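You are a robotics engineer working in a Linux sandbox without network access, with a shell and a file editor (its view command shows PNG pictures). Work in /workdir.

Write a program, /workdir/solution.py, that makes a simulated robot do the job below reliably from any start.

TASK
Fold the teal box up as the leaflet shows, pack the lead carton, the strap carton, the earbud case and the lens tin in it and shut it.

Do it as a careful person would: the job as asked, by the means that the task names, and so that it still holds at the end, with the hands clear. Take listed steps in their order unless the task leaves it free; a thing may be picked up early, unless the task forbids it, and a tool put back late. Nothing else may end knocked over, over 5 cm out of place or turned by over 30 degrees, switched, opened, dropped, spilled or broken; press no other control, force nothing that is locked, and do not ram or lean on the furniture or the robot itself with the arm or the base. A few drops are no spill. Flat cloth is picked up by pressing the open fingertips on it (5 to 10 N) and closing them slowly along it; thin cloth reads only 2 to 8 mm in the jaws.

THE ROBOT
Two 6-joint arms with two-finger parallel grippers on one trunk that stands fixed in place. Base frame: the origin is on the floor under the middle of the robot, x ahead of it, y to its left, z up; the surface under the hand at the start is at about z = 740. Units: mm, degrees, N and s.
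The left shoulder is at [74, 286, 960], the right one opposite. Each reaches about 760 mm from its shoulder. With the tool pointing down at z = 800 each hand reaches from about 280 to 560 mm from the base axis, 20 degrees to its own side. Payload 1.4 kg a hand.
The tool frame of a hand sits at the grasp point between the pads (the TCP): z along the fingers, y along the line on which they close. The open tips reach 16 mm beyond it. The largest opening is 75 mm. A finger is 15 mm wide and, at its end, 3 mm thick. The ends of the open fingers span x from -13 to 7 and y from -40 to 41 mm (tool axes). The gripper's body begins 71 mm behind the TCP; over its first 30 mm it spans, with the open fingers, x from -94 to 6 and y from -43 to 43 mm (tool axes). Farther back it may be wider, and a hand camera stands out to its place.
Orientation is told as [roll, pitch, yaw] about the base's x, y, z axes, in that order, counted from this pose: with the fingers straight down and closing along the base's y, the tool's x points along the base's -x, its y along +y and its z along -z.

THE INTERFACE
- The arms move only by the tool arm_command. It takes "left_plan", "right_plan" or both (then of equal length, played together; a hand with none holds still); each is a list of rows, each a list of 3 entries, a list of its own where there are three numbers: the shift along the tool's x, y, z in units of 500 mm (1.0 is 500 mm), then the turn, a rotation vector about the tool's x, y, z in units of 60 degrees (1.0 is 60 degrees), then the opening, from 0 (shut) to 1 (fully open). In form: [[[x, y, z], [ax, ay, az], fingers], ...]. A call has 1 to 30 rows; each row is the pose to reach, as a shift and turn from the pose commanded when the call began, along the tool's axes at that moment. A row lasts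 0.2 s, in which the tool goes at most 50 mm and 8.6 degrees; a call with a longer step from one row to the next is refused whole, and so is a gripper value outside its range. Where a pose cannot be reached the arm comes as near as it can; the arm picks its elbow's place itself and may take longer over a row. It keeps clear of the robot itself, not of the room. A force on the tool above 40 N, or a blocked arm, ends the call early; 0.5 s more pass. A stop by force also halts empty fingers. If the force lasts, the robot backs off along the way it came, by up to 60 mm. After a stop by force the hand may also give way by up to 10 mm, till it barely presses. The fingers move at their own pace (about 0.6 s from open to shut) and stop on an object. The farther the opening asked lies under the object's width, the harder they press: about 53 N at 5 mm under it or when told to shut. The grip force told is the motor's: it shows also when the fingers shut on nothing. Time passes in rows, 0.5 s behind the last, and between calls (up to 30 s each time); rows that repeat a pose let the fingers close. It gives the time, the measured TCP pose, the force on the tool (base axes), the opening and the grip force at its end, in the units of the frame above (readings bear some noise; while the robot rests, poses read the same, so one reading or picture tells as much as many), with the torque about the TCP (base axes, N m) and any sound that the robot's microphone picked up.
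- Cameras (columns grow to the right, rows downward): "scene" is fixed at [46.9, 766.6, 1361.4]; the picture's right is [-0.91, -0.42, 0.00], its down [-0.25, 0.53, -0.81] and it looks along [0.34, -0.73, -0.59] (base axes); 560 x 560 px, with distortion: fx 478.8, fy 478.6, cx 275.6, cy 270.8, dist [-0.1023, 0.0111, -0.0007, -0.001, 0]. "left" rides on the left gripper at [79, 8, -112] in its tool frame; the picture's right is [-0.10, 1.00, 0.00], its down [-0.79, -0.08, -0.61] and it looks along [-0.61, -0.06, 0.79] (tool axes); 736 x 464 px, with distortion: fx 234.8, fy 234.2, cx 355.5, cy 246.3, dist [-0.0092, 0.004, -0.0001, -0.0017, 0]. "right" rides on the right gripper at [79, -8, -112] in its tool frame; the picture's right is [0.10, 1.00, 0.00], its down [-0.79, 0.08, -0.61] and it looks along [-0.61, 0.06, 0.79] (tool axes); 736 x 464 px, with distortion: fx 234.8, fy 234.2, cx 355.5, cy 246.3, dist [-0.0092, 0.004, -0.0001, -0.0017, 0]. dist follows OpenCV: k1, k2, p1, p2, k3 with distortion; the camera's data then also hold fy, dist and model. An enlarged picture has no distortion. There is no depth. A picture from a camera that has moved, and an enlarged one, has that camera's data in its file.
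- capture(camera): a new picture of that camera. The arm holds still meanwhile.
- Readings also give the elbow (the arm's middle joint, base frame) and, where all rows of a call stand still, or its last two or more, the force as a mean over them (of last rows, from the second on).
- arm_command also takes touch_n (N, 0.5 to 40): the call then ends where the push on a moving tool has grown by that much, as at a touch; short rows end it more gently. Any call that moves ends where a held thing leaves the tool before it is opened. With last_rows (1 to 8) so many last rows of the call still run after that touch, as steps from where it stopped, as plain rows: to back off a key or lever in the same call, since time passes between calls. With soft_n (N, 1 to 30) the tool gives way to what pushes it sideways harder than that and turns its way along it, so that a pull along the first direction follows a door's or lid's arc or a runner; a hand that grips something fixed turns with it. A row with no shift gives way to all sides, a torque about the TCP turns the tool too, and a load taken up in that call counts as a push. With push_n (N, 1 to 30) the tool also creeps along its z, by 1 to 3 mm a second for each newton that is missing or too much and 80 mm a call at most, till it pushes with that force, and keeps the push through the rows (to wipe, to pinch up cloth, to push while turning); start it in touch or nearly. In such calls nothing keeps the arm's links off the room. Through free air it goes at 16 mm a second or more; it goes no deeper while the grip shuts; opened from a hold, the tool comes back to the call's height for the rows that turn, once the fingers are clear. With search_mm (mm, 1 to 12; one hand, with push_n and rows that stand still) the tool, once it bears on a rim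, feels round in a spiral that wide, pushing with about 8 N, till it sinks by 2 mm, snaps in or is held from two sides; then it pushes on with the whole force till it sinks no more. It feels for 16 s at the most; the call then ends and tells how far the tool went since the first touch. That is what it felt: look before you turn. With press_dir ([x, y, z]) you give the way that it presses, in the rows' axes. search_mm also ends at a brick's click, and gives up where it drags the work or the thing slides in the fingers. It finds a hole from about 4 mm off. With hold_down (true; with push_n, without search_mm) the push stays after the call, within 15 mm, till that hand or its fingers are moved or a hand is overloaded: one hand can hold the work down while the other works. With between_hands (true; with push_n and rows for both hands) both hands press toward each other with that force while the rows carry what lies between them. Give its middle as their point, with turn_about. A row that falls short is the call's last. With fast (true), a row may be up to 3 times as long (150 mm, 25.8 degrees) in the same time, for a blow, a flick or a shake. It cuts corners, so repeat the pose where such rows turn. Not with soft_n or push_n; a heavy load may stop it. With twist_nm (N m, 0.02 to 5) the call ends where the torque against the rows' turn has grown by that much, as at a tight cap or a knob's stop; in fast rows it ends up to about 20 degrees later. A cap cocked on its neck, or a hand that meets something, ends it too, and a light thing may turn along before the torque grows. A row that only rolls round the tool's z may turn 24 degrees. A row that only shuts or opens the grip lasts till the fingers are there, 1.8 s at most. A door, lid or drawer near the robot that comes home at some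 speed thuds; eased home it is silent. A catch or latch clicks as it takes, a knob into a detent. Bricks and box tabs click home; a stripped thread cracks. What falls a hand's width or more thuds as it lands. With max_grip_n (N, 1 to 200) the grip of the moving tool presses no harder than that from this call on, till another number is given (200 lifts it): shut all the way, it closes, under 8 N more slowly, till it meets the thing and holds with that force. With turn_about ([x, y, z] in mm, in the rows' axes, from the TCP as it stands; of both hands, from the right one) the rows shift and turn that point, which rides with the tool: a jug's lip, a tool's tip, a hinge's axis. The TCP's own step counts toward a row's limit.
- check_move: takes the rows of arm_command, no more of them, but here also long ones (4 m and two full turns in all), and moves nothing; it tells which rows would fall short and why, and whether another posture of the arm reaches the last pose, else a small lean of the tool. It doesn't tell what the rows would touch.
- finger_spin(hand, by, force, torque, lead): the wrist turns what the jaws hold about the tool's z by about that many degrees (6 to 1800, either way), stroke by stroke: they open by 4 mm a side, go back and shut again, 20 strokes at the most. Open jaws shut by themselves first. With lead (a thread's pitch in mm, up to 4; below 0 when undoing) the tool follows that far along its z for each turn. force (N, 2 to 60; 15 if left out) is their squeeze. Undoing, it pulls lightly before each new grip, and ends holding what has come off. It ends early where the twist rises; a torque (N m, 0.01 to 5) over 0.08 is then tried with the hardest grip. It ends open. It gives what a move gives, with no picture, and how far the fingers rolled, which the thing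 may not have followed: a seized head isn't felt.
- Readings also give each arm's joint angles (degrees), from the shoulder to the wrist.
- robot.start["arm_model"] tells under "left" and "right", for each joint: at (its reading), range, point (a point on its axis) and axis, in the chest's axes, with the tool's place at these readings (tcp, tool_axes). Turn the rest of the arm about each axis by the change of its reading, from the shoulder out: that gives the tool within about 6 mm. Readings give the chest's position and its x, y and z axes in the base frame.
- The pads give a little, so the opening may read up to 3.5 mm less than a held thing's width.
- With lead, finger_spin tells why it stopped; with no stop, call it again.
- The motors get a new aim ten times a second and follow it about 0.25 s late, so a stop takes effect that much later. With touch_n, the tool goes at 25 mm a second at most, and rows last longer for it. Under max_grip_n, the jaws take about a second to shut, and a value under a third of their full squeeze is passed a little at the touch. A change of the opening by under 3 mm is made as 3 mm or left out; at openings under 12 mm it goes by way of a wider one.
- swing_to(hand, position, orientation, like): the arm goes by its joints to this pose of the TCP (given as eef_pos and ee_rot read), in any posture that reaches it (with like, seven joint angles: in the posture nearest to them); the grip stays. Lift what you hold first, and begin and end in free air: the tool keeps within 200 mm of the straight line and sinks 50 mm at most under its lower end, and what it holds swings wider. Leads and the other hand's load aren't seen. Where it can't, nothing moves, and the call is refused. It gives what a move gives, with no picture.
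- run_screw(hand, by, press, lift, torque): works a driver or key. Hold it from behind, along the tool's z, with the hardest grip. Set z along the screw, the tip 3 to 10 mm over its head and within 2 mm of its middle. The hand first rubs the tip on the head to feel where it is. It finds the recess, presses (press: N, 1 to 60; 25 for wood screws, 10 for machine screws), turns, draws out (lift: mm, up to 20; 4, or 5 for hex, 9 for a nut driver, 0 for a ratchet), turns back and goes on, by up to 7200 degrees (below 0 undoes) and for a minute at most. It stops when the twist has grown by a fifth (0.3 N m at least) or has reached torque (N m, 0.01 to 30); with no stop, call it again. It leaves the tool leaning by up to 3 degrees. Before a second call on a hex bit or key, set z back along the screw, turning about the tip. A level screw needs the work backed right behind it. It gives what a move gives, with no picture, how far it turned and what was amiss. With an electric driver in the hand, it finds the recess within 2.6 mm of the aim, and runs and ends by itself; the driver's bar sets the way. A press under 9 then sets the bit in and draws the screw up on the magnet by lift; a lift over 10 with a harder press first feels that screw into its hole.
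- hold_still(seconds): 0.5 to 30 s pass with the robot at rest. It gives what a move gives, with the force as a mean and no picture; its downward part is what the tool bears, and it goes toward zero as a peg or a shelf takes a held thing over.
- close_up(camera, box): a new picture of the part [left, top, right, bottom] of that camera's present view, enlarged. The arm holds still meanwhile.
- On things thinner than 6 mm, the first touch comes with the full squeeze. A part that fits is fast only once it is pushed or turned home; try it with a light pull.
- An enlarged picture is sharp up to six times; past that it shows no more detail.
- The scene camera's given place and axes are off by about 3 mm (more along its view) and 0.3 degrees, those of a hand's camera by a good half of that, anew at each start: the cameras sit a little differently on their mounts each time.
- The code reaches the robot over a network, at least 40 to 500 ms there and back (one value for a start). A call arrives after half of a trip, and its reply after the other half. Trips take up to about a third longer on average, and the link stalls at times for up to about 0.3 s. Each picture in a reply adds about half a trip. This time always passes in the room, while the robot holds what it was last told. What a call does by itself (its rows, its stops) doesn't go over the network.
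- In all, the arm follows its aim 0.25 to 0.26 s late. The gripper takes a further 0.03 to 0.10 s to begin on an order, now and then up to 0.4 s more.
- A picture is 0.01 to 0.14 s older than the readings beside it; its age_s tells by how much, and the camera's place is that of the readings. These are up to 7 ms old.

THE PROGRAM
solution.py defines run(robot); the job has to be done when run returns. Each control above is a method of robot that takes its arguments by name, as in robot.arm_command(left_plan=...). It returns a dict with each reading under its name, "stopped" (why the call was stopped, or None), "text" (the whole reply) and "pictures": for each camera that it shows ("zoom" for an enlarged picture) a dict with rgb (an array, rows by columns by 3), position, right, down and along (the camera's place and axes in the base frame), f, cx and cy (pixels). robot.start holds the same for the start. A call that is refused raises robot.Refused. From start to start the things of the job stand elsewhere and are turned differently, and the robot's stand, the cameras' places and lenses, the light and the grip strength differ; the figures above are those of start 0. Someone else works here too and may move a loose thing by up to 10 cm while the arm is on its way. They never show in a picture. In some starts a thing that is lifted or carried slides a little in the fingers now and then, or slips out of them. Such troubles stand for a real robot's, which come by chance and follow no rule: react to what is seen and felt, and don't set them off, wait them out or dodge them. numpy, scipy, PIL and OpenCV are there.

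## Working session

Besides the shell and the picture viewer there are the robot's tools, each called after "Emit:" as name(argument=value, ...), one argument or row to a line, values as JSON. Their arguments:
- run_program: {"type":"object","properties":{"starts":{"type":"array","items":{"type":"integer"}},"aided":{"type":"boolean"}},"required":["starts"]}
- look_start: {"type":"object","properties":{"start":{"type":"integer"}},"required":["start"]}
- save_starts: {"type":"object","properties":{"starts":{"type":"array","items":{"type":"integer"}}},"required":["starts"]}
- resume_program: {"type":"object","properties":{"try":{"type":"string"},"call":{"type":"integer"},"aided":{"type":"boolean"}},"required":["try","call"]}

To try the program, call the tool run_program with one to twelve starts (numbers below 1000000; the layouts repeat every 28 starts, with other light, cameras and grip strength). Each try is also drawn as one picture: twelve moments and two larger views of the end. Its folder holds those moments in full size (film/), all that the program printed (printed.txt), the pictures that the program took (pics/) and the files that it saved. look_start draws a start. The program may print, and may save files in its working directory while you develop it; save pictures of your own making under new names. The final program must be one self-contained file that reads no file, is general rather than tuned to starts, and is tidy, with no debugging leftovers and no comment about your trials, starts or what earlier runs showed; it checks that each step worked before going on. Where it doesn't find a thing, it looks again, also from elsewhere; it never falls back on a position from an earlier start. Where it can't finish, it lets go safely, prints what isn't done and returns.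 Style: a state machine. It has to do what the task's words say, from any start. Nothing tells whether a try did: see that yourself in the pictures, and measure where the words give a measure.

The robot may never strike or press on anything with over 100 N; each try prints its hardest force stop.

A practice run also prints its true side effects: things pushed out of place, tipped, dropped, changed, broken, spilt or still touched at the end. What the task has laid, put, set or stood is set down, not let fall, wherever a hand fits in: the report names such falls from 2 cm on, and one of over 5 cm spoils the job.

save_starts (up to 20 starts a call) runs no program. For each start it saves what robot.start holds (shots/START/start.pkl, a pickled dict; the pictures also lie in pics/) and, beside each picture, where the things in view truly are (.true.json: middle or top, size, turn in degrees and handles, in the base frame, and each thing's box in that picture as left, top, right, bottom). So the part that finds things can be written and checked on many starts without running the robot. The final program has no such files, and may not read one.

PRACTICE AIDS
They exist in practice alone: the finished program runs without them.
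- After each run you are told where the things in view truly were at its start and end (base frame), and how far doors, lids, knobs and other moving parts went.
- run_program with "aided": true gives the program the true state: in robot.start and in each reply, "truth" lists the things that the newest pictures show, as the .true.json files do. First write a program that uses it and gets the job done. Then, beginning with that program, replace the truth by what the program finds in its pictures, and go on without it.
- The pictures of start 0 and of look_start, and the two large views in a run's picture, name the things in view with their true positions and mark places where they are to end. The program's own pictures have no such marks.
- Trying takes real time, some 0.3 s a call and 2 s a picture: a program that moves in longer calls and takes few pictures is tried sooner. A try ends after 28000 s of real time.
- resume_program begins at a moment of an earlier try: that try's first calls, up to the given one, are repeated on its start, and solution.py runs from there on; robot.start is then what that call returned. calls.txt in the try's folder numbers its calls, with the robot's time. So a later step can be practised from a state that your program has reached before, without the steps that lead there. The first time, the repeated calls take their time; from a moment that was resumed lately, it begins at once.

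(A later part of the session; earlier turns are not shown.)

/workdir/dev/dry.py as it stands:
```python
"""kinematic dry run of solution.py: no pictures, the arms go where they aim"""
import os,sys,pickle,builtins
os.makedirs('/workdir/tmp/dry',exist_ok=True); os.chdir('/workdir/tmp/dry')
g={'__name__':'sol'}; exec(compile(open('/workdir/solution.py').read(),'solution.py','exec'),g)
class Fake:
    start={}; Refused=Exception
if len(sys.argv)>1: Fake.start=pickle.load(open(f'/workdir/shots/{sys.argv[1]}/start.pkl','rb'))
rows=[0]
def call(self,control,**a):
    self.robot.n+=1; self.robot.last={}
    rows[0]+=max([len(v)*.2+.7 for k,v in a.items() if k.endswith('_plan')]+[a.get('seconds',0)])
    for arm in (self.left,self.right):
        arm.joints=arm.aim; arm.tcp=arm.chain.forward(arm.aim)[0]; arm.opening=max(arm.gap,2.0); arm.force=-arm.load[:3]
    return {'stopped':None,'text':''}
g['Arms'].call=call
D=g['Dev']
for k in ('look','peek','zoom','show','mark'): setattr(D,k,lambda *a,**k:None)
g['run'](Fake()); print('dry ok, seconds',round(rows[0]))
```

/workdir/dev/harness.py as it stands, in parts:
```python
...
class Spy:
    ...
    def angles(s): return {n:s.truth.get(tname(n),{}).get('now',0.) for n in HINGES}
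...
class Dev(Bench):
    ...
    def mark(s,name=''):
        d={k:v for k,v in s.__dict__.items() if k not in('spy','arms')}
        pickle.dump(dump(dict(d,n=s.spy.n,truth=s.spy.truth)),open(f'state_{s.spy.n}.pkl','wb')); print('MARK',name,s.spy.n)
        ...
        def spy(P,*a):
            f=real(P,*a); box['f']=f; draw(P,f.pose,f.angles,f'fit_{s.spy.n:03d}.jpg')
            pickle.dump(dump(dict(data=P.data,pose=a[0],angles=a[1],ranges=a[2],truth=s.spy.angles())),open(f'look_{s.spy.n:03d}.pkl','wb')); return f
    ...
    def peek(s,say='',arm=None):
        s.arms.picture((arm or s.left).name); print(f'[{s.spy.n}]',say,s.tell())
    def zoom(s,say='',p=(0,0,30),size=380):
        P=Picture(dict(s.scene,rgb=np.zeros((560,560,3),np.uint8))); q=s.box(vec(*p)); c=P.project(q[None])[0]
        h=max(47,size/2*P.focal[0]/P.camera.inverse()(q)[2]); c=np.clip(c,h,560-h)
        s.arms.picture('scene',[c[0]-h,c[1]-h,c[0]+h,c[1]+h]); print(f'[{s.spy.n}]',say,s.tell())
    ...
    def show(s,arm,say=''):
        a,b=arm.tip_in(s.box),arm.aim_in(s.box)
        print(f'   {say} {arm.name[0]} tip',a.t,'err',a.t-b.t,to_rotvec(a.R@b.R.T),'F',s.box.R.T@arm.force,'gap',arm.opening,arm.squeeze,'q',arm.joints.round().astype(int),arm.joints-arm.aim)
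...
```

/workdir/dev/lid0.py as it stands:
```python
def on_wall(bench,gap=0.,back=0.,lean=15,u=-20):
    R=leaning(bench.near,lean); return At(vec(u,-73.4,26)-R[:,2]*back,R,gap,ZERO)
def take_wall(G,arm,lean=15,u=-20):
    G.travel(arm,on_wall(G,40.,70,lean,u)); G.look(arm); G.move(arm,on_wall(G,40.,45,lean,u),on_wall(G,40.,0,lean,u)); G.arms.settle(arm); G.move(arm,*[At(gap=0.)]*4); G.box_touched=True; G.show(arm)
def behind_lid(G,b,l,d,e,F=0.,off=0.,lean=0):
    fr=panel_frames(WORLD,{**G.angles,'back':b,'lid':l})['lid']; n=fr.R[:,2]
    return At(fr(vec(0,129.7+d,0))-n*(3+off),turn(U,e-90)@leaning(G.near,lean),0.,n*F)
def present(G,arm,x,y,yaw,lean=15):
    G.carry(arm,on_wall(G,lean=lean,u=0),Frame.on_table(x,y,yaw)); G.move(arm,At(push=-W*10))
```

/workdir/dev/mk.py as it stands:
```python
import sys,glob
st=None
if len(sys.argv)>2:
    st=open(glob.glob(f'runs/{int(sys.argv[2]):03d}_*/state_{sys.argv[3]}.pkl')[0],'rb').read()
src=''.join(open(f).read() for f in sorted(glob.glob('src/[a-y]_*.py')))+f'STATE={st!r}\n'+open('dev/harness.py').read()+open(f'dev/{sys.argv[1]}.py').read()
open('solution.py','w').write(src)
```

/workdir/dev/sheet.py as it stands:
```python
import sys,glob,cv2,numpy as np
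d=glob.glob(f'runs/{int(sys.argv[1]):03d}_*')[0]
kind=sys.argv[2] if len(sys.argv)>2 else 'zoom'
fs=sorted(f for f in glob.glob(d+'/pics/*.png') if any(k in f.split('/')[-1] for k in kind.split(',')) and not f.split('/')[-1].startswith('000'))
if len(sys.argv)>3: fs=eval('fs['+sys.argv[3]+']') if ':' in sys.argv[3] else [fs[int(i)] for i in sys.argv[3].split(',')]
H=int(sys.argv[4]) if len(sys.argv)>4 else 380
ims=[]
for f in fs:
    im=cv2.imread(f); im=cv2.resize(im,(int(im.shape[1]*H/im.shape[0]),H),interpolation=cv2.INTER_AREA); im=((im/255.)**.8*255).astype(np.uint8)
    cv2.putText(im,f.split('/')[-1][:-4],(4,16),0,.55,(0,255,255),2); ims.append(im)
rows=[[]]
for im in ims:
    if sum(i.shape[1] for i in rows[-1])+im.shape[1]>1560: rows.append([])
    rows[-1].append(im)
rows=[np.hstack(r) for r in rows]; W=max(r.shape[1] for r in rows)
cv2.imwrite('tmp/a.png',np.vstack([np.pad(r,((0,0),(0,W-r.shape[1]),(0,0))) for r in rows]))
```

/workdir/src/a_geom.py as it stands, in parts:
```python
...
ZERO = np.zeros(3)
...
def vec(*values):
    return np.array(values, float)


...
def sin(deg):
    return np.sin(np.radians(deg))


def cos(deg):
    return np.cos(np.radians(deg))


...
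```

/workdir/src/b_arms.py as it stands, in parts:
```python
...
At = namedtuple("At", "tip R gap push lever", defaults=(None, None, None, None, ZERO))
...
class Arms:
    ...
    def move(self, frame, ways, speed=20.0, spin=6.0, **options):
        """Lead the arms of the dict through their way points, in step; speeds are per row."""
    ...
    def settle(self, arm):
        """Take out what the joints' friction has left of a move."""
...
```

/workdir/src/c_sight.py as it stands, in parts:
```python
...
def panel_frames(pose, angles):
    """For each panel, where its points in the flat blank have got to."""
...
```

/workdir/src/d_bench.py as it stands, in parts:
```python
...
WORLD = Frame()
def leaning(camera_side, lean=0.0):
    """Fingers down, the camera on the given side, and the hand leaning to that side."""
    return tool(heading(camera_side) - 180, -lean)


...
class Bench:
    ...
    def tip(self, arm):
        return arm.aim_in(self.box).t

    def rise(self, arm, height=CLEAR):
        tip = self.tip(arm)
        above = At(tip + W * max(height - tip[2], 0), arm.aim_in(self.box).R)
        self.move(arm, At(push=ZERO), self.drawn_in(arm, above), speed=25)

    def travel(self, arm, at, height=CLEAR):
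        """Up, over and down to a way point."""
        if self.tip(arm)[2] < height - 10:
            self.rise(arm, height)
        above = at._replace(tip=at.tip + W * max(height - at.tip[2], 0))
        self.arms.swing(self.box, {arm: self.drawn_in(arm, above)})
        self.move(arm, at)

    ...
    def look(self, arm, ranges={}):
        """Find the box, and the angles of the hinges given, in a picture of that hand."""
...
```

Emit:
resume_program(
  try="082_start26",
  call=428,
  aided=true,
)

```text
start 26: the program ran to its end; ended at 900 s after 47 calls; force stops 0; side effects: order box front is still touched; order box back is still touched; picture: runs/088_start26/film.png
truly, at the start (base frame, mm): teal box middle [451.0, 101.0, 741.0], turned 1.0 degrees; lead carton middle [348.0, -240.0, 750.0], turned 31.0 degrees; teal box inside top [451.0, 102.0, 743.0], turned 1.0 degrees; strap carton middle [307.0, -84.0, 748.0], turned 18.0 degrees; earbud case middle [502.0, -375.0, 750.0], turned 60.0 degrees; lens tin middle [497.0, -198.0, 749.0], turned 52.0 degrees; teal box left front ear middle [331.0, -5.0, 741.0], turned to -0.0 degrees (shut 90.0, open 0.0); teal box left side middle [328.0, 98.0, 741.0], turned to 0.0 degrees (shut 90.0, open 0.0); teal box front wall middle [454.0, -3.0, 741.0], turned to -0.0 degrees (shut 90.0, open 0.0); teal box left back ear middle [326.0, 200.0, 741.0], turned to 0.0 degrees (shut 90.0, open 0.0); teal box wall top middle [455.0, -32.0, 741.0], turned to -0.0 degrees (shut 90.0, open 0.0); teal box inner wall middle [455.0, -62.0, 741.0], turned to -0.0 degrees (shut 90.0, open 0.0); teal box back wall middle [449.0, 204.0, 741.0], turned to -0.0 degrees (shut 90.0, open 0.0);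 yellow lead middle [337.0, -535.0, 742.0]; small yellow plug middle [457.0, -511.0, 744.0], turned -90.0 degrees; teal box left lid wing middle [334.0, 302.0, 741.0], turned to 0.0 degrees (shut 90.0, open 0.0)
truly, at the end (base frame, mm): teal box middle [435.0, -70.0, 806.0], turned -6.0 degrees; lead carton middle [342.0, -249.0, 750.0], turned 22.0 degrees; teal box inside top [435.0, -70.0, 808.0], turned -6.0 degrees; strap carton middle [234.0, -187.0, 748.0], turned -9.0 degrees; lens tin middle [497.0, -198.0, 749.0], turned 52.0 degrees; teal box inner wall middle [425.0, -136.0, 771.0], turned to 95.3 degrees (shut 90.0, open 0.0); teal box front wall middle [425.0, -140.0, 765.0], turned to 89.5 degrees (shut 90.0, open 0.0); teal box wall top middle [424.0, -158.0, 785.0], turned to 83.9 degrees (shut 90.0, open 0.0); teal box back wall middle [445.0, -26.0, 889.0], turned to 53.8 degrees (shut 90.0, open 0.0); teal box left front ear middle [358.0, -130.0, 773.0], turned to 89.6 degrees (shut 90.0, open 0.0); teal box left back ear middle [376.0, -35.0, 884.0], turned to 88.8 degrees (shut 90.0, open 0.0); teal box lid middle [449.0, -61.0, 980.0], turned to 10.5 degrees (shut 90.0, open 0.0); teal box right front ear middle [492.0, -145.0, 763.0], turned to 89.6 degrees (shut 90.0, open 0.0); teal box right back ear middle [510.0, -49.0, 875.0], turned to 86.8 degrees (shut 90.0, open 0.0); teal box left side middle [338.0, -80.0, 830.0], turned to 89.2 degrees (shut 90.0, open 0.0); teal box left lid wing middle [354.0, -71.0, 982.0], turned to 86.8 degrees (shut 90.0, open 0.0)
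truly, parts that move: teal box left front ear turns from 90 (shut) to 0 (open) degrees: -0 at the start, -0 to 90.1 on the way, 89.6 at the end; teal box left side turns from 90 (shut) to 0 (open) degrees: 0 at the start, 0 to 89.2 on the way, 89.2 at the end; teal box front wall turns from 90 (shut) to 0 (open) degrees: -0 at the start, -0 to 90.5 on the way, 89.5 at the end; teal box left back ear turns from 90 (shut) to 0 (open) degrees: 0 at the start, 0 to 90.1 on the way, 88.8 at the end; teal box wall top turns from 90 (shut) to 0 (open) degrees: -0 at the start, -0 to 85.8 on the way, 83.9 at the end; teal box inner wall turns from 90 (shut) to 0 (open) degrees: -0 at the start, -0 to 95.3 on the way, 95.3 at the end; teal box back wall turns from 90 (shut) to 0 (open) degrees: -0 at the start, -0 to 90.5 on the way, 53.8 at the end; teal box left lid wing turns from 90 (shut) to 0 (open) degrees: 0 at the start, 0 to 87 on the way, 86.8 at the end
5] [-1.   1.2  0.7  7.8  4.8 -2.3]
    r tip [ 36.6 -89.8  62.1] err [ 36.6 -23.3  -2.6] [-3.9 -4.9 -7.3] F [  0.9 -12.2   2.7] gap 48.5 2.3 q [  3  47 133 -64  37  56] [-2.7 -0.6 -1.3 -0.2  6.2 -2.5]
[456] (65, 105, 4.5) front=90 top=84 inner=95 back=90 lid=10 LS=89 LW=87 LFE=90 LBE=90 RFE=90 RBE=90 [430 -43 752] 17.0 8
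[457]  front=90 top=84 inner=95 back=90 lid=10 LS=89 LW=87 LFE=90 LBE=90 RFE=90 RBE=90 [430 -43 752] 17.0 8
MARK  457
    l tip [-16.9  67.5  41.1] err [-16.9  41.1 -36.2] [9.3 6.2 3.3] F [-1.1  9.9  1.9] gap 0.0 43.1 q [ 32  30 118   1  84  46] [-1.2  1.1  0.7  8.6  4.7 -1.6]
    r tip [ 39.2 -88.7  59.5] err [ 39.2 -19.8   6.8] [-3.1 -7.2 -6.9] F [  2.  -10.4   3.5] gap 48.2 0.3 q [  3  50 132 -68  37  56] [-2.3 -1.2 -1.1 -2.7  6.  -1.9]
[459] (70, 105, 4.5) front=90 top=84 inner=95 back=90 lid=10 LS=89 LW=87 LFE=90 LBE=90 RFE=90 RBE=90 [430 -44 749] 19.0 5
[460]  front=90 top=84 inner=95 back=90 lid=10 LS=89 LW=87 LFE=90 LBE=90 RFE=90 RBE=90 [430 -44 749] 19.0 5
MARK  460
    l tip [-19.8  67.6  32.3] err [-19.8  43.6 -38.8] [9.5 7.  3.3] F [-1.9 10.3  3.2] gap 0.0 42.9 q [ 32  31 118   0  84  46] [-1.3  1.3  0.8  9.3  4.5 -1.6]
    r tip [ 41.  -88.4  48.3] err [ 41.1 -16.5  12.5] [-2.7 -8.1 -6.2] F [  1.6 -10.2   4.6] gap 48.2 0.2 q [  3  53 131 -70  36  56] [-2.  -1.7 -1.4 -3.1  5.6 -1.6]
[462] (77, 102, 4.5) front=90 top=84 inner=95 back=90 lid=10 LS=89 LW=87 LFE=90 LBE=90 RFE=90 RBE=90 [429 -45 744] 21.0 2
[463]  front=90 top=84 inner=95 back=90 lid=10 LS=89 LW=87 LFE=90 LBE=90 RFE=90 RBE=90 [429 -45 744] 21.0 2
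MARK  463
[465] right off front=90 top=84 inner=95 back=90 lid=10 LS=89 LW=87 LFE=90 LBE=90 RFE=90 RBE=90 [421 -59 746] 10.0 3
    l tip [-29.4  60.5  18.1] err [-29.4  43.3 -45.9] [9.4 7.2 1.4] F [-3.6  5.2  0.9] gap 0.0 43.3 q [ 37  34 111   9  91  44] [-0.7  2.5  2.4  6.7  2.9 -1.5]
[467] (90, 85, 60, 65, 8)  front=90 top=84 inner=95 back=90 lid=11 LS=89 LW=87 LFE=90 LBE=90 RFE=90 RBE=90 [412 -59 741] 12.0 
    l tip [-43.3  68.2  -2.1] err [-43.3  51.6 -60.9] [11.5  9.5  1.2] F [-0.7  1.   1.3] gap 0.0 43.6 q [ 37  36 113   9  92  43] [-0.3  3.6  3.5  7.4  3.2 -1.6]
[469] (90, 90, 60, 65, 12)  front=90 top=84 inner=95 back=90 lid=15 LS=89 LW=87 LFE=90 LBE=90 RFE=90 RBE=90 [409 -54 741] 13.0 
MARK  469
[473] free front=90 top=84 inner=95 back=54 lid=10 LS=89 LW=87 LFE=90 LBE=89 RFE=90 RBE=87 [435 -69 804] -6.0 48
[475]  front=90 top=84 inner=95 back=54 lid=10 LS=89 LW=87 LFE=90 LBE=89 RFE=90 RBE=87 [435 -70 806] -6.0 49
```

```bash
cd /workdir && head -24 runs/088_start26/printed.txt | cut -c1-200; python3 dev/sheet.py 88 right,zoom "1:9" 250
```

```text
41.119133493491425 9.349430343096218
[431] flap front=90 top=86 inner=95 lid=12 flap=94 LS=89 LW=87 LFE=90 RW=87 RFE=90 [423 -35 741] 0.0 
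    l tip [  2.4 245.3 109.4] err [2.4 5.6 5.3] [ 0.6 -0.6  0.6] F [-0.2  3.   2. ] gap 2.0 57.0 q [ 25  57  55  86 120  30] [-0.6 -0.3 -0.6  0.7  0.8  0.1]
[435] free front=90 top=86 inner=95 lid=10 flap=54 LS=89 LFE=90 LBE=88 RS=89 RFE=90 [423 -35 741] -1.0 
MARK  435
[440] behind front=90 top=86 inner=95 lid=10 flap=54 LS=89 LW=87 LFE=90 RW=86 RFE=90 [423 -35 741] -1.0 
[446] stop front=90 top=84 inner=95 lid=10 flap=54 LS=89 LW=87 LFE=90 RS=89 RW=86 RFE=90 [420 -21 741] -4.0 
MARK  446
    l tip [ 14.3  63.5 113.4] err [14.3  4.2 17.2] [-1.4 -2.7  1.4] F [-2.6  8.5  6.4] gap 0.0 43.6 q [ 20  30 132 -43  58  59] [-1.2 -1.1 -0.7 -1.5  0.1  0.6]
[449] (90, 28, 45, 30, 4) front=90 top=84 inner=95 back=90 lid=11 LS=89 LW=87 LFE=90 LBE=90 RFE=90 RBE=90 [432 -23 779] -10.0 30
    l tip [ 48.2  37.7 123.6] err [48.2  7.6 39.5] [-2.6 -9.7  4.7] F [1.2 9.1 7.4] gap 0.0 42.5 q [ 30  26 116 -13  83  46] [-2.5 -1.5 -1.6 -6.3  3.8 -0.3]
[451] (90, 62, 55, 55, 3) front=90 top=84 inner=95 back=90 lid=11 LS=89 LFE=90 LBE=90 RS=89 RFE=90 RBE=90 [448 -34 792] -25.0 41
[453] facing front=90 top=84 inner=95 back=90 lid=10 LS=89 LW=87 LFE=90 LBE=90 RFE=90 RBE=90 [415 -61 777] 1.0 18
[454]  front=90 top=84 inner=95 back=90 lid=10 LS=89 LW=87 LFE=90 LBE=90 RFE=90 RBE=90 [413 -61 776] 1.0 18
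MARK  454
    l tip [-14.4  67.4  46.7] err [-14.4  38.8 -34.9] [9.2 5.2 2.7] F [-2.7 10.8  3.1] gap 0.0 43.6 q [ 32  29 118   1  84  45] [-1.   1.2  0.7  7.8  4.8 -2.3]
    r tip [ 36.6 -89.8  62.1] err [ 36.6 -23.3  -2.6] [-3.9 -4.9 -7.3] F [  0.9 -12.2   2.7] gap 48.5 2.3 q [  3  47 133 -64  37  56] [-2.7 -0.6 -1.3 -0.2  6.2 -2.5]
[456] (65, 105, 4.5) front=90 top=84 inner=95 back=90 lid=10 LS=89 LW=87 LFE=90 LBE=90 RFE=90 RBE=90 [430 -43 752] 17.0 8
[457]  front=90 top=84 inner=95 back=90 lid=10 LS=89 LW=87 LFE=90 LBE=90 RFE=90 RBE=90 [430 -43 752] 17.0 8
MARK  457
    l tip [-16.9  67.5  41.1] err [-16.9  41.1 -36.2] [9.3 6.2 3.3] F [-1.1  9.9  1.9] gap 0.0 43.1 q [ 32  30 118   1  84  46] [-1.2  1.1  0.7  8.6  4.7 -1.6]
    r tip [ 39.2 -88.7  59.5] err [ 39.2 -19.8   6.8] [-3.1 -7.2 -6.9] F [  2.  -10.4   3.5] gap 48.2 0.3 q [  3  50 132 -68  37  56] [-2.3 -1.2 -1.1 -2.7  6.  -1.9]
[459] (70, 105, 4.5) front=90 top=84 inner=95 back=90 lid=10 LS=89 LW=87 LFE=90 LBE=90 RFE=90 RBE=90 [430 -44 749] 19.0 5
[460]  front=90 top=84 inner=95 back=90 lid=10 LS=89 LW=87 LFE=90 LBE=90 RFE=90 RBE=90 [430 -44 749] 19.0 5
```

View /workdir/tmp/a.png

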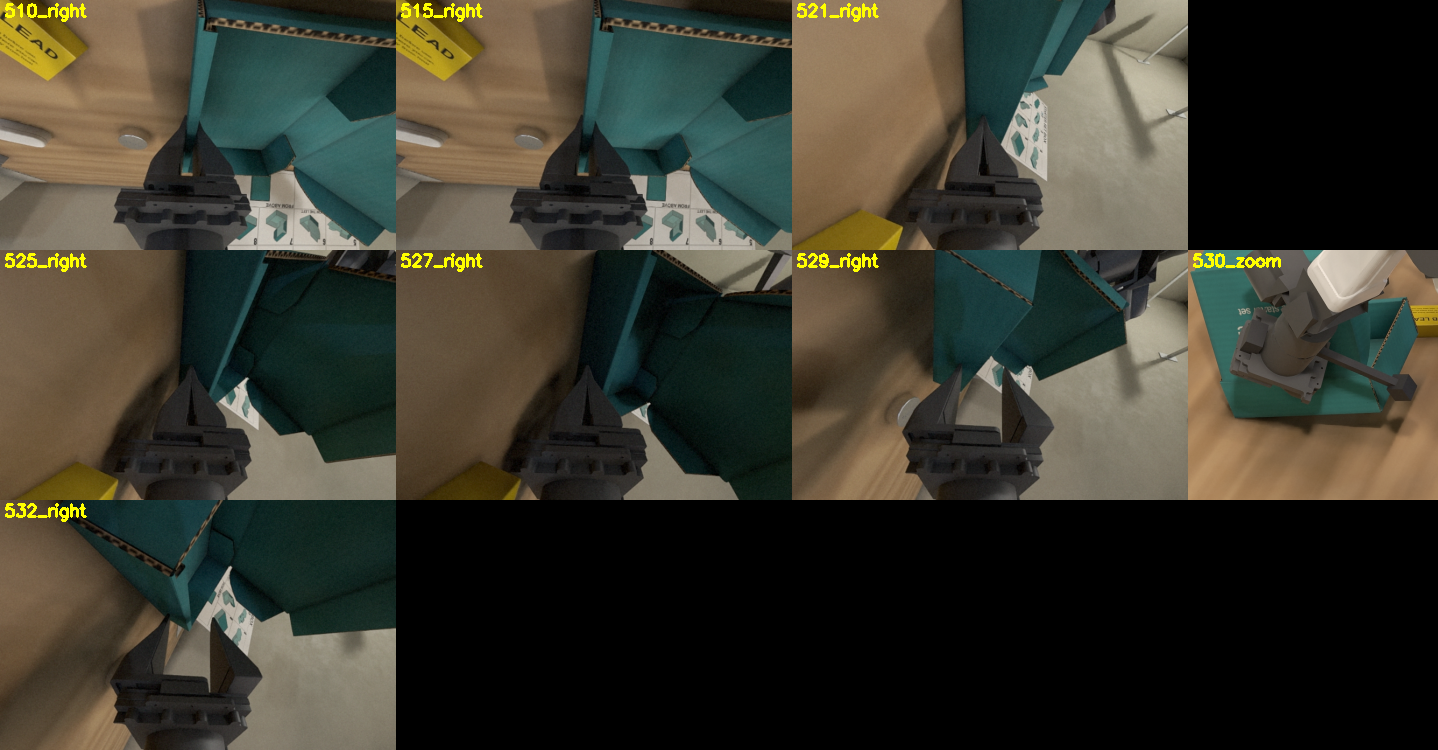

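```bash
cd /workdir && cat dev/lid0.py > dev/e44.py && cat >> dev/e44.py <<'EOF'
def heard(G): return G.spy.last.get('heard') or ''
def on_flap(G,th,ph,F=0.,off=0.,lean=56,r=28):
    fr=panel_frames(WORLD,{**G.angles,'back':90,'lid':th,'flap':ph})['flap']; n=fr.R[:,2]
    return At(fr(vec(0,272.6+r,0))-n*(off+5),leaning(-V,lean),60.,n*F)
def run(robot):
    G=Dev(robot); R=G.right; L=G.left; G.angles.update(back=42,lid=10,flap=54)
    bl=lambda *x,**k: behind_lid(G,*x,lean=30,**k)
    a=bl(42,10,62,22,off=16); out=a._replace(tip=a.tip-a.R[:,2]*110)
    G.travel(L,out._replace(tip=out.tip+V*50),210); G.move(L,out); G.look(L,{'back':(25,60)}); a=bl(G.angles['back'],10,62,22,off=16); G.move(L,a)
    G.move(R,At(push=ZERO),At(gap=36.),At()); G.move(R,At(vec(0,-73,80)))
    stop=lambda off,h=18: At(vec(0,-78-6-off,h),leaning(-V,43),60.)
    G.move(R,stop(50,80)); G.look(R); G.move(R,stop(25)); G.arms.settle(R); G.move(R,stop(2),speed=4); G.peek('stop',R); G.mark()
    for w in ([(42,10,62,22,0),(60,16,56,25,1.5),(75,22,52,28,2.5),(90,28,48,30,4)],[(90,45,50,45,3.5),(90,62,55,55,3)]):
        G.arms.move(G.box,{L:[bl(*x) for x in w],R:[At(push=V*x[4]*sin(x[0]+x[1])) for x in w]},speed=6); G.show(L); G.peek(str(w[-1]),R)
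    G.arms.move(G.box,{L:[At(push=-W*3)],R:[At(push=ZERO)]}); G.move(R,stop(40,30),on_flap(G,62,54,off=35)); G.box_touched=True; G.angles.update(back=88,lid=62); G.mark()
    try: G.look(R,{'lid':(45,80)})
    except Trouble as e: print(e)
    G.zoom(p=(0,0,50),size=300); G.mark()
    t0=G.angles['lid']
    for w in ([(t0,54,0),(t0+1,75,1.5),(t0+2,90,3),(t0+3,105,4.5)],[(70,105,4.5)],[(76,102,4.5)]):
        G.arms.move(G.box,{L:[bl(90,62+t-t0,55,55,0)._replace(push=-W*3-V*F*.8) for t,p,F in w],R:[on_flap(G,t,p,F) for t,p,F in w]},speed=4); G.show(L); G.show(R); G.peek(str(w[-1]),L); G.zoom(p=(0,-40,50),size=240); G.mark()
    G.arms.move(G.box,{L:[bl(90,79,55,55,4)],R:[At(G.tip(R)+vec(0,-30,5),push=ZERO)]},speed=6); G.peek('right off',R)
    for x in ((90,85,60,65,8),(90,90,60,65,12)):
        G.move(L,bl(*x)._replace(push=-W*x[4]),speed=4); G.show(L); G.peek(f'{x} {heard(G)}',R)
    G.mark(); G.arms.call('hold_still',seconds=3)
    G.rise(L,160); G.arms.call('hold_still',seconds=2); G.peek('free',R); G.arms.call('hold_still',seconds=20); G.zoom(p=(0,0,50),size=300)
EOF
python3 dev/mk.py e44 88 435 && python3 dev/dry.py 2>&1 | tail -5
```

```text
dry ok, seconds 69
```

Emit:
resume_program(
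  try="088_start26",
  call=435,
  aided=true,
)

```text
start 26: the program ran to its end; ended at 905 s after 43 calls; force stops 0; side effects: order box flap is still touched; picture: runs/089_start26/film.png
truly, at the start (base frame, mm): teal box middle [451.0, 101.0, 741.0], turned 1.0 degrees; lead carton middle [348.0, -240.0, 750.0], turned 31.0 degrees; teal box inside top [451.0, 102.0, 743.0], turned 1.0 degrees; strap carton middle [307.0, -84.0, 748.0], turned 18.0 degrees; earbud case middle [502.0, -375.0, 750.0], turned 60.0 degrees; lens tin middle [497.0, -198.0, 749.0], turned 52.0 degrees; teal box left front ear middle [331.0, -5.0, 741.0], turned to -0.0 degrees (shut 90.0, open 0.0); teal box left side middle [328.0, 98.0, 741.0], turned to 0.0 degrees (shut 90.0, open 0.0); teal box front wall middle [454.0, -3.0, 741.0], turned to -0.0 degrees (shut 90.0, open 0.0); teal box left back ear middle [326.0, 200.0, 741.0], turned to 0.0 degrees (shut 90.0, open 0.0); teal box wall top middle [455.0, -32.0, 741.0], turned to -0.0 degrees (shut 90.0, open 0.0); teal box inner wall middle [455.0, -62.0, 741.0], turned to -0.0 degrees (shut 90.0, open 0.0); teal box back wall middle [449.0, 204.0, 741.0], turned to -0.0 degrees (shut 90.0, open 0.0); yellow lead middle [337.0, -535.0, 742.0]; small yellow plug middle [457.0, -511.0, 744.0], turned -90.0 degrees; teal box left lid wing middle [334.0, 302.0, 741.0], turned to 0.0 degrees (shut 90.0, open 0.0)
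truly, at the end (base frame, mm): teal box middle [438.0, -41.0, 741.0], turned -3.0 degrees; lead carton middle [348.0, -240.0, 750.0], turned 31.0 degrees; strap carton middle [234.0, -187.0, 748.0], turned -9.0 degrees; earbud case middle [502.0, -375.0, 750.0], turned 60.0 degrees; lens tin middle [497.0, -198.0, 749.0], turned 52.0 degrees; teal box lid flap middle [438.0, -53.0, 910.0], turned to 45.0 degrees (shut 90.0, open 0.0); teal box wall top middle [435.0, -115.0, 795.0], turned to 83.6 degrees (shut 90.0, open 0.0); teal box front wall middle [434.0, -118.0, 768.0], turned to 89.5 degrees (shut 90.0, open 0.0); teal box inner wall middle [435.0, -111.0, 769.0], turned to 95.5 degrees (shut 90.0, open 0.0); teal box lid middle [441.0, 11.0, 849.0], turned to 55.8 degrees (shut 90.0, open 0.0); teal box left lid wing middle [347.0, -3.0, 840.0], turned to 87.0 degrees (shut 90.0, open 0.0); teal box right lid wing middle [533.0, -12.0, 840.0], turned to 86.7 degrees (shut 90.0, open 0.0); teal box right side middle [535.0, -46.0, 768.0], turned to 89.1 degrees (shut 90.0, open 0.0); teal box left side middle [342.0, -36.0, 768.0], turned to 89.2 degrees (shut 90.0, open 0.0); teal box back wall middle [443.0, 44.0, 767.0], turned to 70.3 degrees (shut 90.0, open 0.0); teal box left back ear middle [375.0, 36.0, 768.0], turned to 88.4 degrees (shut 90.0, open 0.0)
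truly, parts that move: teal box left front ear turns from 90 (shut) to 0 (open) degrees: -0 at the start, -0 to 89.6 on the way, 89.6 at the end; teal box left side turns from 90 (shut) to 0 (open) degrees: 0 at the start, 0 to 89.2 on the way, 89.2 at the end; teal box front wall turns from 90 (shut) to 0 (open) degrees: -0 at the start, -0 to 89.6 on the way, 89.5 at the end; teal box left back ear turns from 90 (shut) to 0 (open) degrees: 0 at the start, 0 to 90.1 on the way, 88.4 at the end; teal box wall top turns from 90 (shut) to 0 (open) degrees: -0 at the start, -0 to 85.8 on the way, 83.6 at the end; teal box inner wall turns from 90 (shut) to 0 (open) degrees: -0 at the start, -0 to 95.5 on the way, 95.5 at the end; teal box back wall turns from 90 (shut) to 0 (open) degrees: -0 at the start, -0 to 90.5 on the way, 70.3 at the end; teal box left lid wing turns from 90 (shut) to 0 (open) degrees: 0 at the start, 0 to 87.9 on the way, 87 at the end
[-4.8  3.  -6.5] [ 0.7  1.4 -0.1] F [-3.2  5.7  3.7] gap 0.0 43.2 q [ 32  30 115  -6  78  44] [-0.1  0.3  0.2  1.  -0.2 -0.2]
    r tip [ -0.7 -59.6 110.1] err [-0.6 -2.7  0. ] [-0.4  0.5 -0.3] F [ 0.4 -6.2  4.1] gap 58.8 0.2 q [ 10  25 112  23  35 -66] [-0.3 -0.  -0.3  1.1  0.2 -0.2]
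[459] (np.float64(55.937105368536976), 105, 4.5) front=90 top=84 inner=95 back=88 lid=63 flap=85 LW=87 LFE=90 LBE=90 RBE=90 [436 -52 741] -2.0 
[460]  front=90 top=84 inner=95 back=88 lid=63 flap=85 LS=89 LW=87 LFE=90 LBE=90 RBE=90 [436 -52 741] -2.0 
MARK  460
    l tip [-2.1 22.2 67.4] err [-2.1 -1.2 -1.8] [0.1 0.4 0.1] F [-3.   5.   3.8] gap 0.0 43.4 q [ 33  32 115  -9  79  45] [0.3 0.1 0.1 0.  0.1 0.3]
    r tip [ -0.4 -64.   75.8] err [-0.4  2.4 -0.2] [ 0.1 -0.1  0.5] F [-0.  -3.1  1.7] gap 58.8 0.1 q [ 10  30 114  17  34 -68] [ 0.3  0.2 -0.3  0.1 -0.2 -0.2]
[462] (70, 105, 4.5) front=90 top=84 inner=95 back=86 lid=80 flap=70 LS=89 LW=88 LFE=90 LBE=89 [438 -43 741] -3.0 
[463]  front=90 top=84 inner=95 back=86 lid=80 flap=70 LS=89 LW=88 LFE=90 LBE=89 [438 -43 741] -3.0 
MARK  463
    l tip [-2.1 18.8 64. ] err [-2.1 -3.3  0.4] [-0.4  0.2  0.1] F [-1.2  1.9  3.9] gap 0.0 43.5 q [ 34  32 115 -10  79  46] [ 0.4  0.   0.  -0.1 -0.   0.7]
    r tip [  0.3 -62.3  68.9] err [0.3 7.1 7.7] [ 1.7 -0.7  1.1] F [ 0.3 -2.8  3.1] gap 58.8 0.4 q [  9  31 115  14  33 -69] [ 0.4 -0.4 -0.3 -0.1 -1.6 -0.2]
[465] (76, 102, 4.5) front=90 top=84 inner=95 back=87 lid=83 flap=62 LS=89 LW=88 LFE=90 LBE=89 [438 -39 741] -3.0 
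[466]  front=90 top=84 inner=95 back=87 lid=83 flap=62 LS=89 LW=88 LFE=90 LBE=89 [438 -39 741] -3.0 
MARK  466
[468] right off front=90 top=84 inner=95 back=87 lid=85 flap=54 LS=89 LW=88 LFE=90 LBE=89 [437 -37 741] -3.0 
    l tip [-6.4 19.6 55.7] err [-6.4  2.4 -8.4] [ 0.6  1.5 -0.5] F [-1.4  2.9  7.1] gap 0.0 42.6 q [ 37  34 107   3  87  42] [-0.   0.6  0.3  0.6 -0.6 -0.3]
[470] (90, 85, 60, 65, 8)  front=90 top=84 inner=95 back=90 lid=85 flap=40 LS=89 LW=88 LFE=90 LBE=90 [437 -37 741] -3.0 
    l tip [-7.  20.3 52.6] err [-7.   3.7 -6.3] [ 0.8  1.2 -0.5] F [-1.9  2.2 15.1] gap 0.0 43.6 q [ 37  34 108   2  88  42] [ 0.   0.1  0.7  0.7 -0.3 -0.3]
[472] (90, 90, 60, 65, 12)  front=90 top=84 inner=95 back=90 lid=87 flap=26 LS=89 LW=88 LFE=90 LBE=90 [437 -37 741] -3.0 
MARK  472
[476] free front=90 top=84 inner=96 lid=76 flap=45 LS=89 LW=88 LFE=90 RS=89 RW=88 [438 -41 741] -3.0 
[478]  front=90 top=84 inner=96 back=70 lid=56 flap=45 LS=89 LW=87 RS=89 RW=87 [438 -41 741] -3.0
```

```bash
cd /workdir && head -14 runs/089_start26/printed.txt | cut -c1-200; ls runs/089_start26/*.jpg; python3 dev/sheet.py 89 left,right,zoom "4:12" 300
```

```text
[440] l 78 0.91 back=32 | true front=90 top=86 inner=95 lid=10 flap=54 LS=89 LW=87 LFE=90 LBE=88 RS=89 [423 -35 741] -1.0 
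[449] stop front=90 top=84 inner=95 back=32 lid=10 flap=54 LS=89 LW=87 LBE=88 RS=89 [423 -35 741] -1.0 
MARK  449
    l tip [-4.9 56.  96.4] err [-4.8 -1.8 -2.5] [-0.4  1.1 -0.8] F [-2.3  4.4  2.7] gap 0.0 43.4 q [ 21  30 134 -42  56  57] [ 0.2  0.3  0.1  0.2 -0.9  0.3]
[451] (90, 28, 48, 30, 4) front=90 top=84 inner=95 back=90 lid=28 flap=54 LW=87 LBE=90 RS=89 RBE=90 [425 -35 744] -1.0 2
    l tip [ 2.6 36.9 83.5] err [ 2.6  6.8 -0.6] [ 0.7 -0.1  0.5] F [-4.   7.2  6.9] gap 0.0 43.7 q [ 32  26 119  -8  80  45] [-0.7 -0.3 -0.   0.7  0.3 -0.6]
[453] (90, 62, 55, 55, 3) front=90 top=84 inner=95 back=90 lid=48 flap=41 LS=89 LW=87 LBE=90 RBE=90 [433 -44 741] -2.0 
MARK  455
[456] r 133 0.63 lid=53 | true front=90 top=84 inner=95 back=90 lid=50 flap=43 LS=89 LW=87 LBE=90 RW=87 RBE=90 [433 -44 741] -2.0 
[457]  front=90 top=84 back=90 lid=50 flap=43 LS=89 LW=87 LBE=90 RW=87 RBE=90 [433 -44 741] -2.0 
MARK  457
    l tip [-4.8 31.6 75.1] err [-4.8  3.  -6.5] [ 0.7  1.4 -0.1] F [-3.2  5.7  3.7] gap 0.0 43.2 q [ 32  30 115  -6  78  44] [-0.1  0.3  0.2  1.  -0.2 -0.2]
    r tip [ -0.7 -59.6 110.1] err [-0.6 -2.7  0. ] [-0.4  0.5 -0.3] F [ 0.4 -6.2  4.1] gap 58.8 0.2 q [ 10  25 112  23  35 -66] [-0.3 -0.  -0.3  1.1  0.2 -0.2]
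[459] (np.float64(55.937105368536976), 105, 4.5) front=90 top=84 inner=95 back=88 lid=63 flap=85 LW=87 LFE=90 LBE=90 RBE=90 [436 -52 741] -2.0 
runs/089_start26/fit_440.jpg
runs/089_start26/fit_445.jpg
runs/089_start26/fit_456.jpg
```

View /workdir/tmp/a.png

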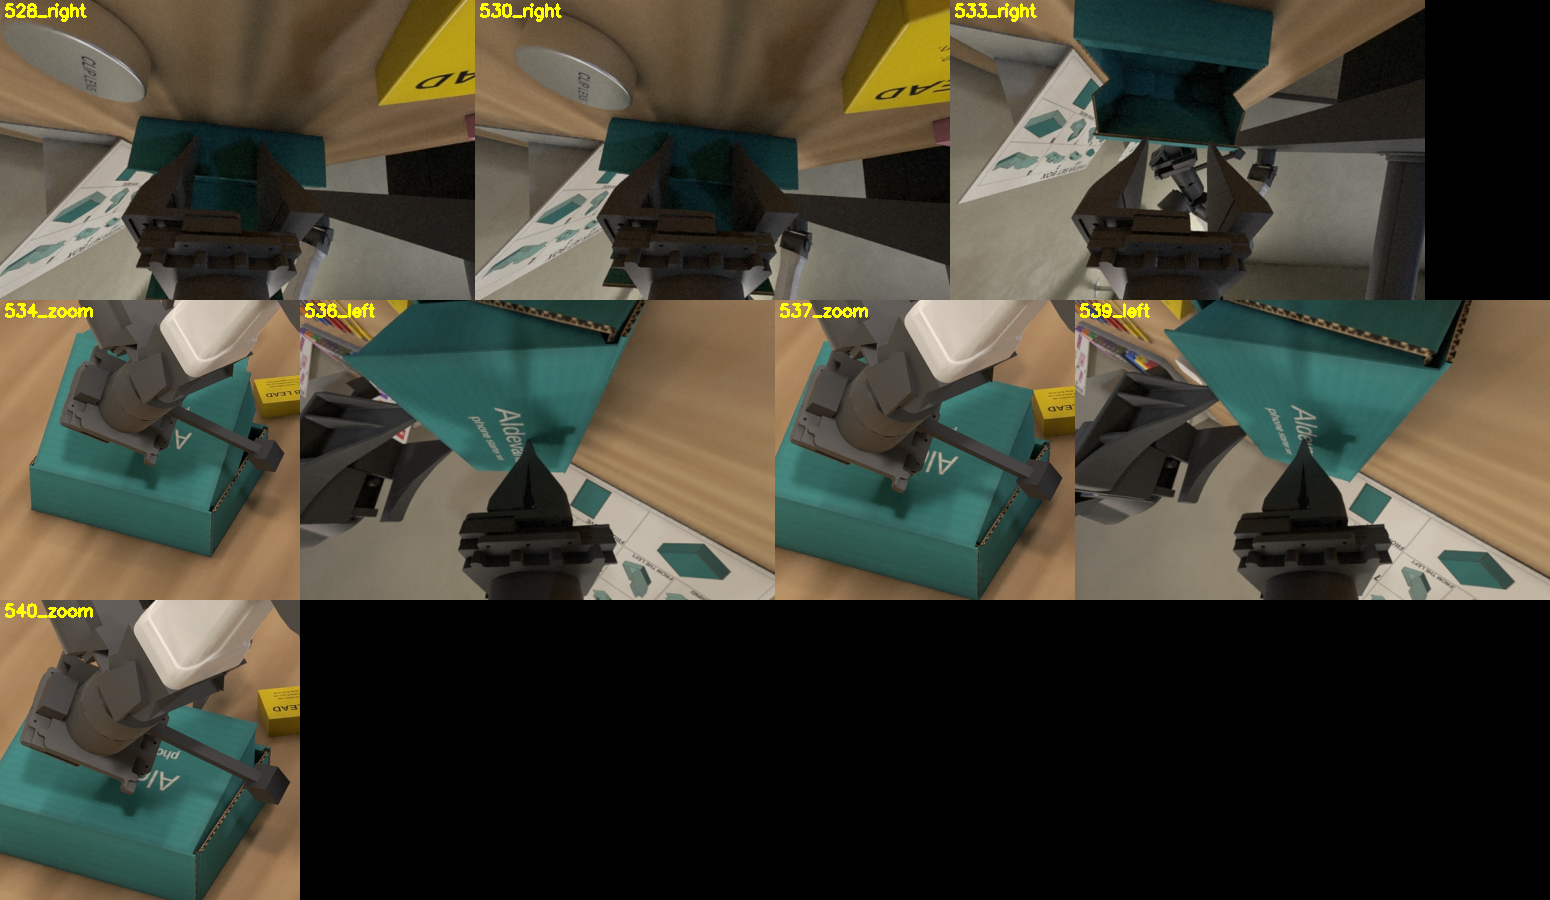

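```bash
cd /workdir && cat dev/lid0.py > dev/e45.py && cat >> dev/e45.py <<'EOF'
def heard(G): return G.spy.last.get('heard') or ''
def fence(v,w,F=0.,lean=54): return At(vec(0,v-6*cos(lean),w-6*sin(lean)),leaning(-V,lean),60.,V*F)
def run(robot):
    G=Dev(robot); R=G.right; L=G.left
    bl=lambda *x,**k: behind_lid(G,*x,lean=30,**k)
    G.move(R,fence(-125,75)); G.move(L,At(vec(0,G.tip(L)[1]-6,G.tip(L)[2]-6),push=-W*3.5),speed=4); G.angles.update(lid=60,flap=48); G.box_touched=True
    G.look(R,{'lid':(45,80),'flap':(35,70)}); G.mark()
    G.angles.update({k:G.spy.angles()[k] for k in('lid','flap')})
    tip=panel_frames(WORLD,G.angles)['flap'](vec(0,314.5,0)); print('tip',tip)
    w=tip[2]-15; G.move(R,fence(tip[1]-12,w)); G.arms.settle(R); G.peek('before',L); G.zoom(p=(0,-40,60),size=240)
    l0=G.tip(L)
    for v,h,F in ((tip[1]+5,w-3,2),((tip[1]-62)/2+3,(w+62)/2,3.5),(-63,62,4.5)):
        G.arms.move(G.box,{L:[At(l0,push=-W*3.5-V*F*.9)],R:[fence(v,h,F)]},speed=3); G.show(L); G.show(R); G.peek(f'{v:.0f} {h:.0f}',L); G.zoom(p=(0,-40,60),size=240); G.mark()
    for th,f in ((72,8),(77,12)):
        G.move(L,At(vec(0,l0[1],54.5+3+(76.6-l0[1])/np.tan(np.radians(th))),push=-W*f-V*4),speed=3); G.show(L); G.peek(f'{th}',L); G.zoom(p=(0,-40,60),size=240); G.mark()
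    G.arms.move(G.box,{L:[At(push=-W*5)],R:[At(G.tip(R)+vec(0,-40,5),push=ZERO)]},speed=6); G.peek('right off',R)
    for f in (10,16):
        G.move(L,At(vec(0,l0[1],58),push=-W*f),speed=4); G.show(L); G.peek(f'{f} {heard(G)}',R)
    G.mark(); G.arms.call('hold_still',seconds=3)
    G.rise(L,160); G.arms.call('hold_still',seconds=2); G.peek('free',R); G.arms.call('hold_still',seconds=20); G.zoom(p=(0,0,50),size=300)
EOF
python3 dev/mk.py e45 89 457 && python3 dev/dry.py 2>&1 | tail -5
```

```text
tip [  0.  -69.  151.8]
dry ok, seconds 47
```

Emit:
resume_program(
  try="089_start26",
  call=457,
  aided=true,
)

```text
start 26: the program ran to its end; ended at 914 s after 34 calls; force stops 0; side effects: order box lid is still touched; picture: runs/090_start26/film.png
truly, at the start (base frame, mm): teal box middle [451.0, 101.0, 741.0], turned 1.0 degrees; lead carton middle [348.0, -240.0, 750.0], turned 31.0 degrees; teal box inside top [451.0, 102.0, 743.0], turned 1.0 degrees; strap carton middle [307.0, -84.0, 748.0], turned 18.0 degrees; earbud case middle [502.0, -375.0, 750.0], turned 60.0 degrees; lens tin middle [497.0, -198.0, 749.0], turned 52.0 degrees; teal box left front ear middle [331.0, -5.0, 741.0], turned to -0.0 degrees (shut 90.0, open 0.0); teal box left side middle [328.0, 98.0, 741.0], turned to 0.0 degrees (shut 90.0, open 0.0); teal box front wall middle [454.0, -3.0, 741.0], turned to -0.0 degrees (shut 90.0, open 0.0); teal box left back ear middle [326.0, 200.0, 741.0], turned to 0.0 degrees (shut 90.0, open 0.0); teal box wall top middle [455.0, -32.0, 741.0], turned to -0.0 degrees (shut 90.0, open 0.0); teal box inner wall middle [455.0, -62.0, 741.0], turned to -0.0 degrees (shut 90.0, open 0.0); teal box back wall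 middle [449.0, 204.0, 741.0], turned to -0.0 degrees (shut 90.0, open 0.0); yellow lead middle [337.0, -535.0, 742.0]; small yellow plug middle [457.0, -511.0, 744.0], turned -90.0 degrees; teal box left lid wing middle [334.0, 302.0, 741.0], turned to 0.0 degrees (shut 90.0, open 0.0)
truly, at the end (base frame, mm): teal box middle [438.0, -63.0, 741.0], turned -2.0 degrees; lead carton middle [348.0, -240.0, 750.0], turned 31.0 degrees; strap carton middle [234.0, -187.0, 748.0], turned -9.0 degrees; earbud case middle [502.0, -375.0, 750.0], turned 60.0 degrees; lens tin middle [497.0, -198.0, 749.0], turned 52.0 degrees; teal box wall top middle [435.0, -137.0, 795.0], turned to 83.9 degrees (shut 90.0, open 0.0); teal box lid flap middle [438.0, -45.0, 922.0], turned to 46.9 degrees (shut 90.0, open 0.0); teal box front wall middle [435.0, -140.0, 768.0], turned to 89.5 degrees (shut 90.0, open 0.0); teal box inner wall middle [435.0, -133.0, 769.0], turned to 95.3 degrees (shut 90.0, open 0.0); teal box lid middle [440.0, 8.0, 852.0], turned to 56.0 degrees (shut 90.0, open 0.0); teal box left front ear middle [368.0, -134.0, 768.0], turned to 89.6 degrees (shut 90.0, open 0.0); teal box left lid wing middle [347.0, -9.0, 846.0], turned to 87.0 degrees (shut 90.0, open 0.0); teal box right lid wing middle [533.0, -15.0, 846.0], turned to 86.6 degrees (shut 90.0, open 0.0); teal box left side middle [341.0, -60.0, 768.0], turned to 89.1 degrees (shut 90.0, open 0.0); teal box right side middle [535.0, -67.0, 768.0], turned to 89.1 degrees (shut 90.0, open 0.0); teal box back wall middle [441.0, 26.0, 765.0], turned to 60.3 degrees (shut 90.0, open 0.0)
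truly, parts that move: teal box left front ear turns from 90 (shut) to 0 (open) degrees: -0 at the start, -0 to 90.1 on the way, 89.6 at the end; teal box left side turns from 90 (shut) to 0 (open) degrees: 0 at the start, 0 to 89.2 on the way, 89.1 at the end; teal box front wall turns from 90 (shut) to 0 (open) degrees: -0 at the start, -0 to 90.5 on the way, 89.5 at the end; teal box left back ear turns from 90 (shut) to 0 (open) degrees: 0 at the start, 0 to 90.1 on the way, 90.1 at the end; teal box wall top turns from 90 (shut) to 0 (open) degrees: -0 at the start, -0 to 85.8 on the way, 83.9 at the end; teal box inner wall turns from 90 (shut) to 0 (open) degrees: -0 at the start, -0 to 95.3 on the way, 95.3 at the end; teal box back wall turns from 90 (shut) to 0 (open) degrees: -0 at the start, -0 to 90.5 on the way, 60.3 at the end; teal box left lid wing turns from 90 (shut) to 0 (open) degrees: 0 at the start, 0 to 87.9 on the way, 87 at the end
0.2] gap 58.8 0.3 q [  8  30 115  18  37 -71] [ 0.1  0.3 -0.2  0.1  0.8 -0.2]
[469] -74 74 front=90 top=84 inner=95 back=90 lid=65 flap=81 LS=89 LW=87 LFE=90 LBE=90 RBE=90 [435 -47 741] -2.0 
[470]  front=90 top=84 inner=95 back=90 lid=65 flap=81 LS=89 LW=87 LFE=90 LBE=90 RBE=90 [435 -47 741] -2.0 
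MARK  470
    l tip [-6.4 36.5 71. ] err [-6.3  2.3 -7.1] [ 1.1  1.7 -0.6] F [-1.3  6.6  5. ] gap 0.0 43.6 q [ 32  30 116  -6  79  45] [ 0.1  0.4 -0.1  1.8 -0.4 -0.6]
    r tip [  1.1 -69.   60.8] err [ 1.1 -2.5  3.6] [-0.3  0.1 -0.4] F [ 0.8 -8.   5.5] gap 58.8 0.6 q [ 10  31 115  14  37 -68] [-0.3 -0.6 -0.3  1.1  0.3 -0.1]
[472] -63 62 front=90 top=84 inner=95 back=90 lid=65 flap=94 LS=89 LW=87 LFE=90 LBE=90 RBE=90 [436 -47 741] -2.0 
[473]  front=90 top=84 inner=95 back=90 lid=65 flap=94 LS=89 LW=87 LFE=90 LBE=90 RBE=90 [436 -47 741] -2.0 
MARK  473
    l tip [-6.7 37.5 69.4] err [-6.7  3.3 -1.9] [ 0.9  1.3 -0.7] F [-3.7  7.2 15.3] gap 0.0 43.3 q [ 32  30 116  -8  79  45] [-0.1 -0.6  0.2  2.  -0.5 -0.7]
[475] 72 front=90 top=84 inner=95 back=90 lid=65 flap=94 LS=89 LW=87 LFE=90 LBE=90 RBE=90 [436 -47 741] -2.0 
[476]  front=90 top=84 inner=95 back=90 lid=65 flap=94 LS=89 LW=87 LFE=90 LBE=90 RBE=90 [436 -47 741] -2.0 
MARK  476
    l tip [-6.8 38.1 68.1] err [-6.8  4.   0.8] [ 1.   1.2 -0.7] F [-6.2  9.8 21.5] gap 0.0 43.5 q [ 32  30 116  -8  79  45] [-0.2 -1.1  0.2  2.6 -0.4 -0.8]
[478] 77 front=90 top=84 inner=95 back=90 lid=65 flap=94 LS=89 LW=87 LFE=90 LBE=90 RBE=90 [436 -47 741] -3.0 
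[479]  front=90 top=84 inner=95 back=90 lid=65 flap=94 LS=89 LW=87 LFE=90 LBE=90 RBE=90 [436 -47 741] -3.0 
MARK  479
[481] right off front=90 top=84 inner=95 back=90 lid=79 flap=46 LS=89 LW=88 LFE=90 LBE=90 RBE=90 [436 -47 741] -3.0 
    l tip [-5.4 37.  52.3] err [-5.4  2.8 -5.7] [ 0.7  0.7 -0.5] F [-1.5  1.1 13.6] gap 0.0 43.3 q [ 32  32 118 -12  79  45] [ 0.   0.1  0.7  0.2 -0.2 -0.6]
[483] 10  front=90 top=84 inner=95 back=90 lid=86 flap=38 LS=89 LW=88 LFE=90 LBE=90 RBE=91 [436 -47 741] -3.0 
    l tip [-6.7 38.  50.1] err [-6.7  3.8 -7.9] [ 1.   1.  -0.5] F [-2.5  2.3 17.6] gap 0.0 43.2 q [ 32  32 118 -12  80  45] [ 0.   0.2  0.8  0.4 -0.1 -0.7]
[485] 16  front=90 top=84 inner=95 back=90 lid=86 flap=34 LS=89 LW=88 LFE=90 LBE=90 RBE=91 [437 -47 741] -3.0 
MARK  485
[489] free front=90 top=84 inner=95 back=61 lid=56 flap=47 LS=89 LW=87 LFE=90 RS=89 RW=87 [438 -63 741] -2.0 
[491]  front=90 top=84 inner=95 lid=56 flap=47 LS=89 LW=87 LFE=90 RS=89 RW=87 [438 -63 741] -2.0
```

```bash
cd /workdir && head -12 runs/090_start26/printed.txt | cut -c1-200; python3 dev/sheet.py 90 left,right "0:6" 320
```

```text
[460] r 82 0.55 lid=78 flap=53 | true front=90 top=84 inner=95 back=90 lid=68 flap=43 LW=88 LFE=90 LBE=90 RBE=90 [433 -44 741] -2.0 
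MARK  460
tip [  0.  -92.2 100.3]
[463] before front=90 top=84 inner=95 back=90 lid=68 flap=43 LW=88 LFE=90 LBE=90 RBE=90 [433 -44 741] -2.0 
[464]  front=90 top=84 inner=95 back=90 lid=68 flap=43 LS=89 LW=88 LFE=90 LBE=90 RBE=90 [433 -44 741] -2.0 
    l tip [-8.1 38.5 68.9] err [-8.   4.3 -9.2] [ 1.4  2.1 -0.5] F [-3.6  4.5  4.6] gap 0.0 43.6 q [ 32  30 116  -6  79  45] [-0.   0.4  0.1  2.1 -0.3 -0.6]
    r tip [  0.8 -92.3  74.7] err [ 0.8 -1.6 -2.8] [-0.6 -0.3  0.1] F [ 2.2 -3.  -0.5] gap 58.5 0.0 q [  6  29 114  22  36 -75] [ 0.1  0.1  0.2 -0.4  0.7 -0.3]
[466] -87 82 front=90 top=84 inner=95 back=90 lid=67 flap=54 LS=89 LW=88 LFE=90 LBE=90 RBE=90 [434 -45 741] -2.0 
[467]  front=90 top=84 inner=95 back=90 lid=67 flap=54 LS=89 LW=88 LFE=90 LBE=90 RBE=90 [434 -45 741] -2.0 
MARK  467
    l tip [-6.6 36.9 70.7] err [-6.5  2.7 -7.4] [ 1.   1.8 -0.6] F [-2.6  5.5  6.7] gap 0.0 43.3 q [ 32  30 116  -6  79  45] [-0.   0.4 -0.1  1.8 -0.4 -0.5]
    r tip [  1.6 -79.   66.1] err [ 1.6 -1.4 -2.7] [-0.9 -0.2 -0. ] F [-0.  -4.9 -0.2] gap 58.8 0.3 q [  8  30 115  18  37 -71] [ 0.1  0.3 -0.2  0.1  0.8 -0.2]
```

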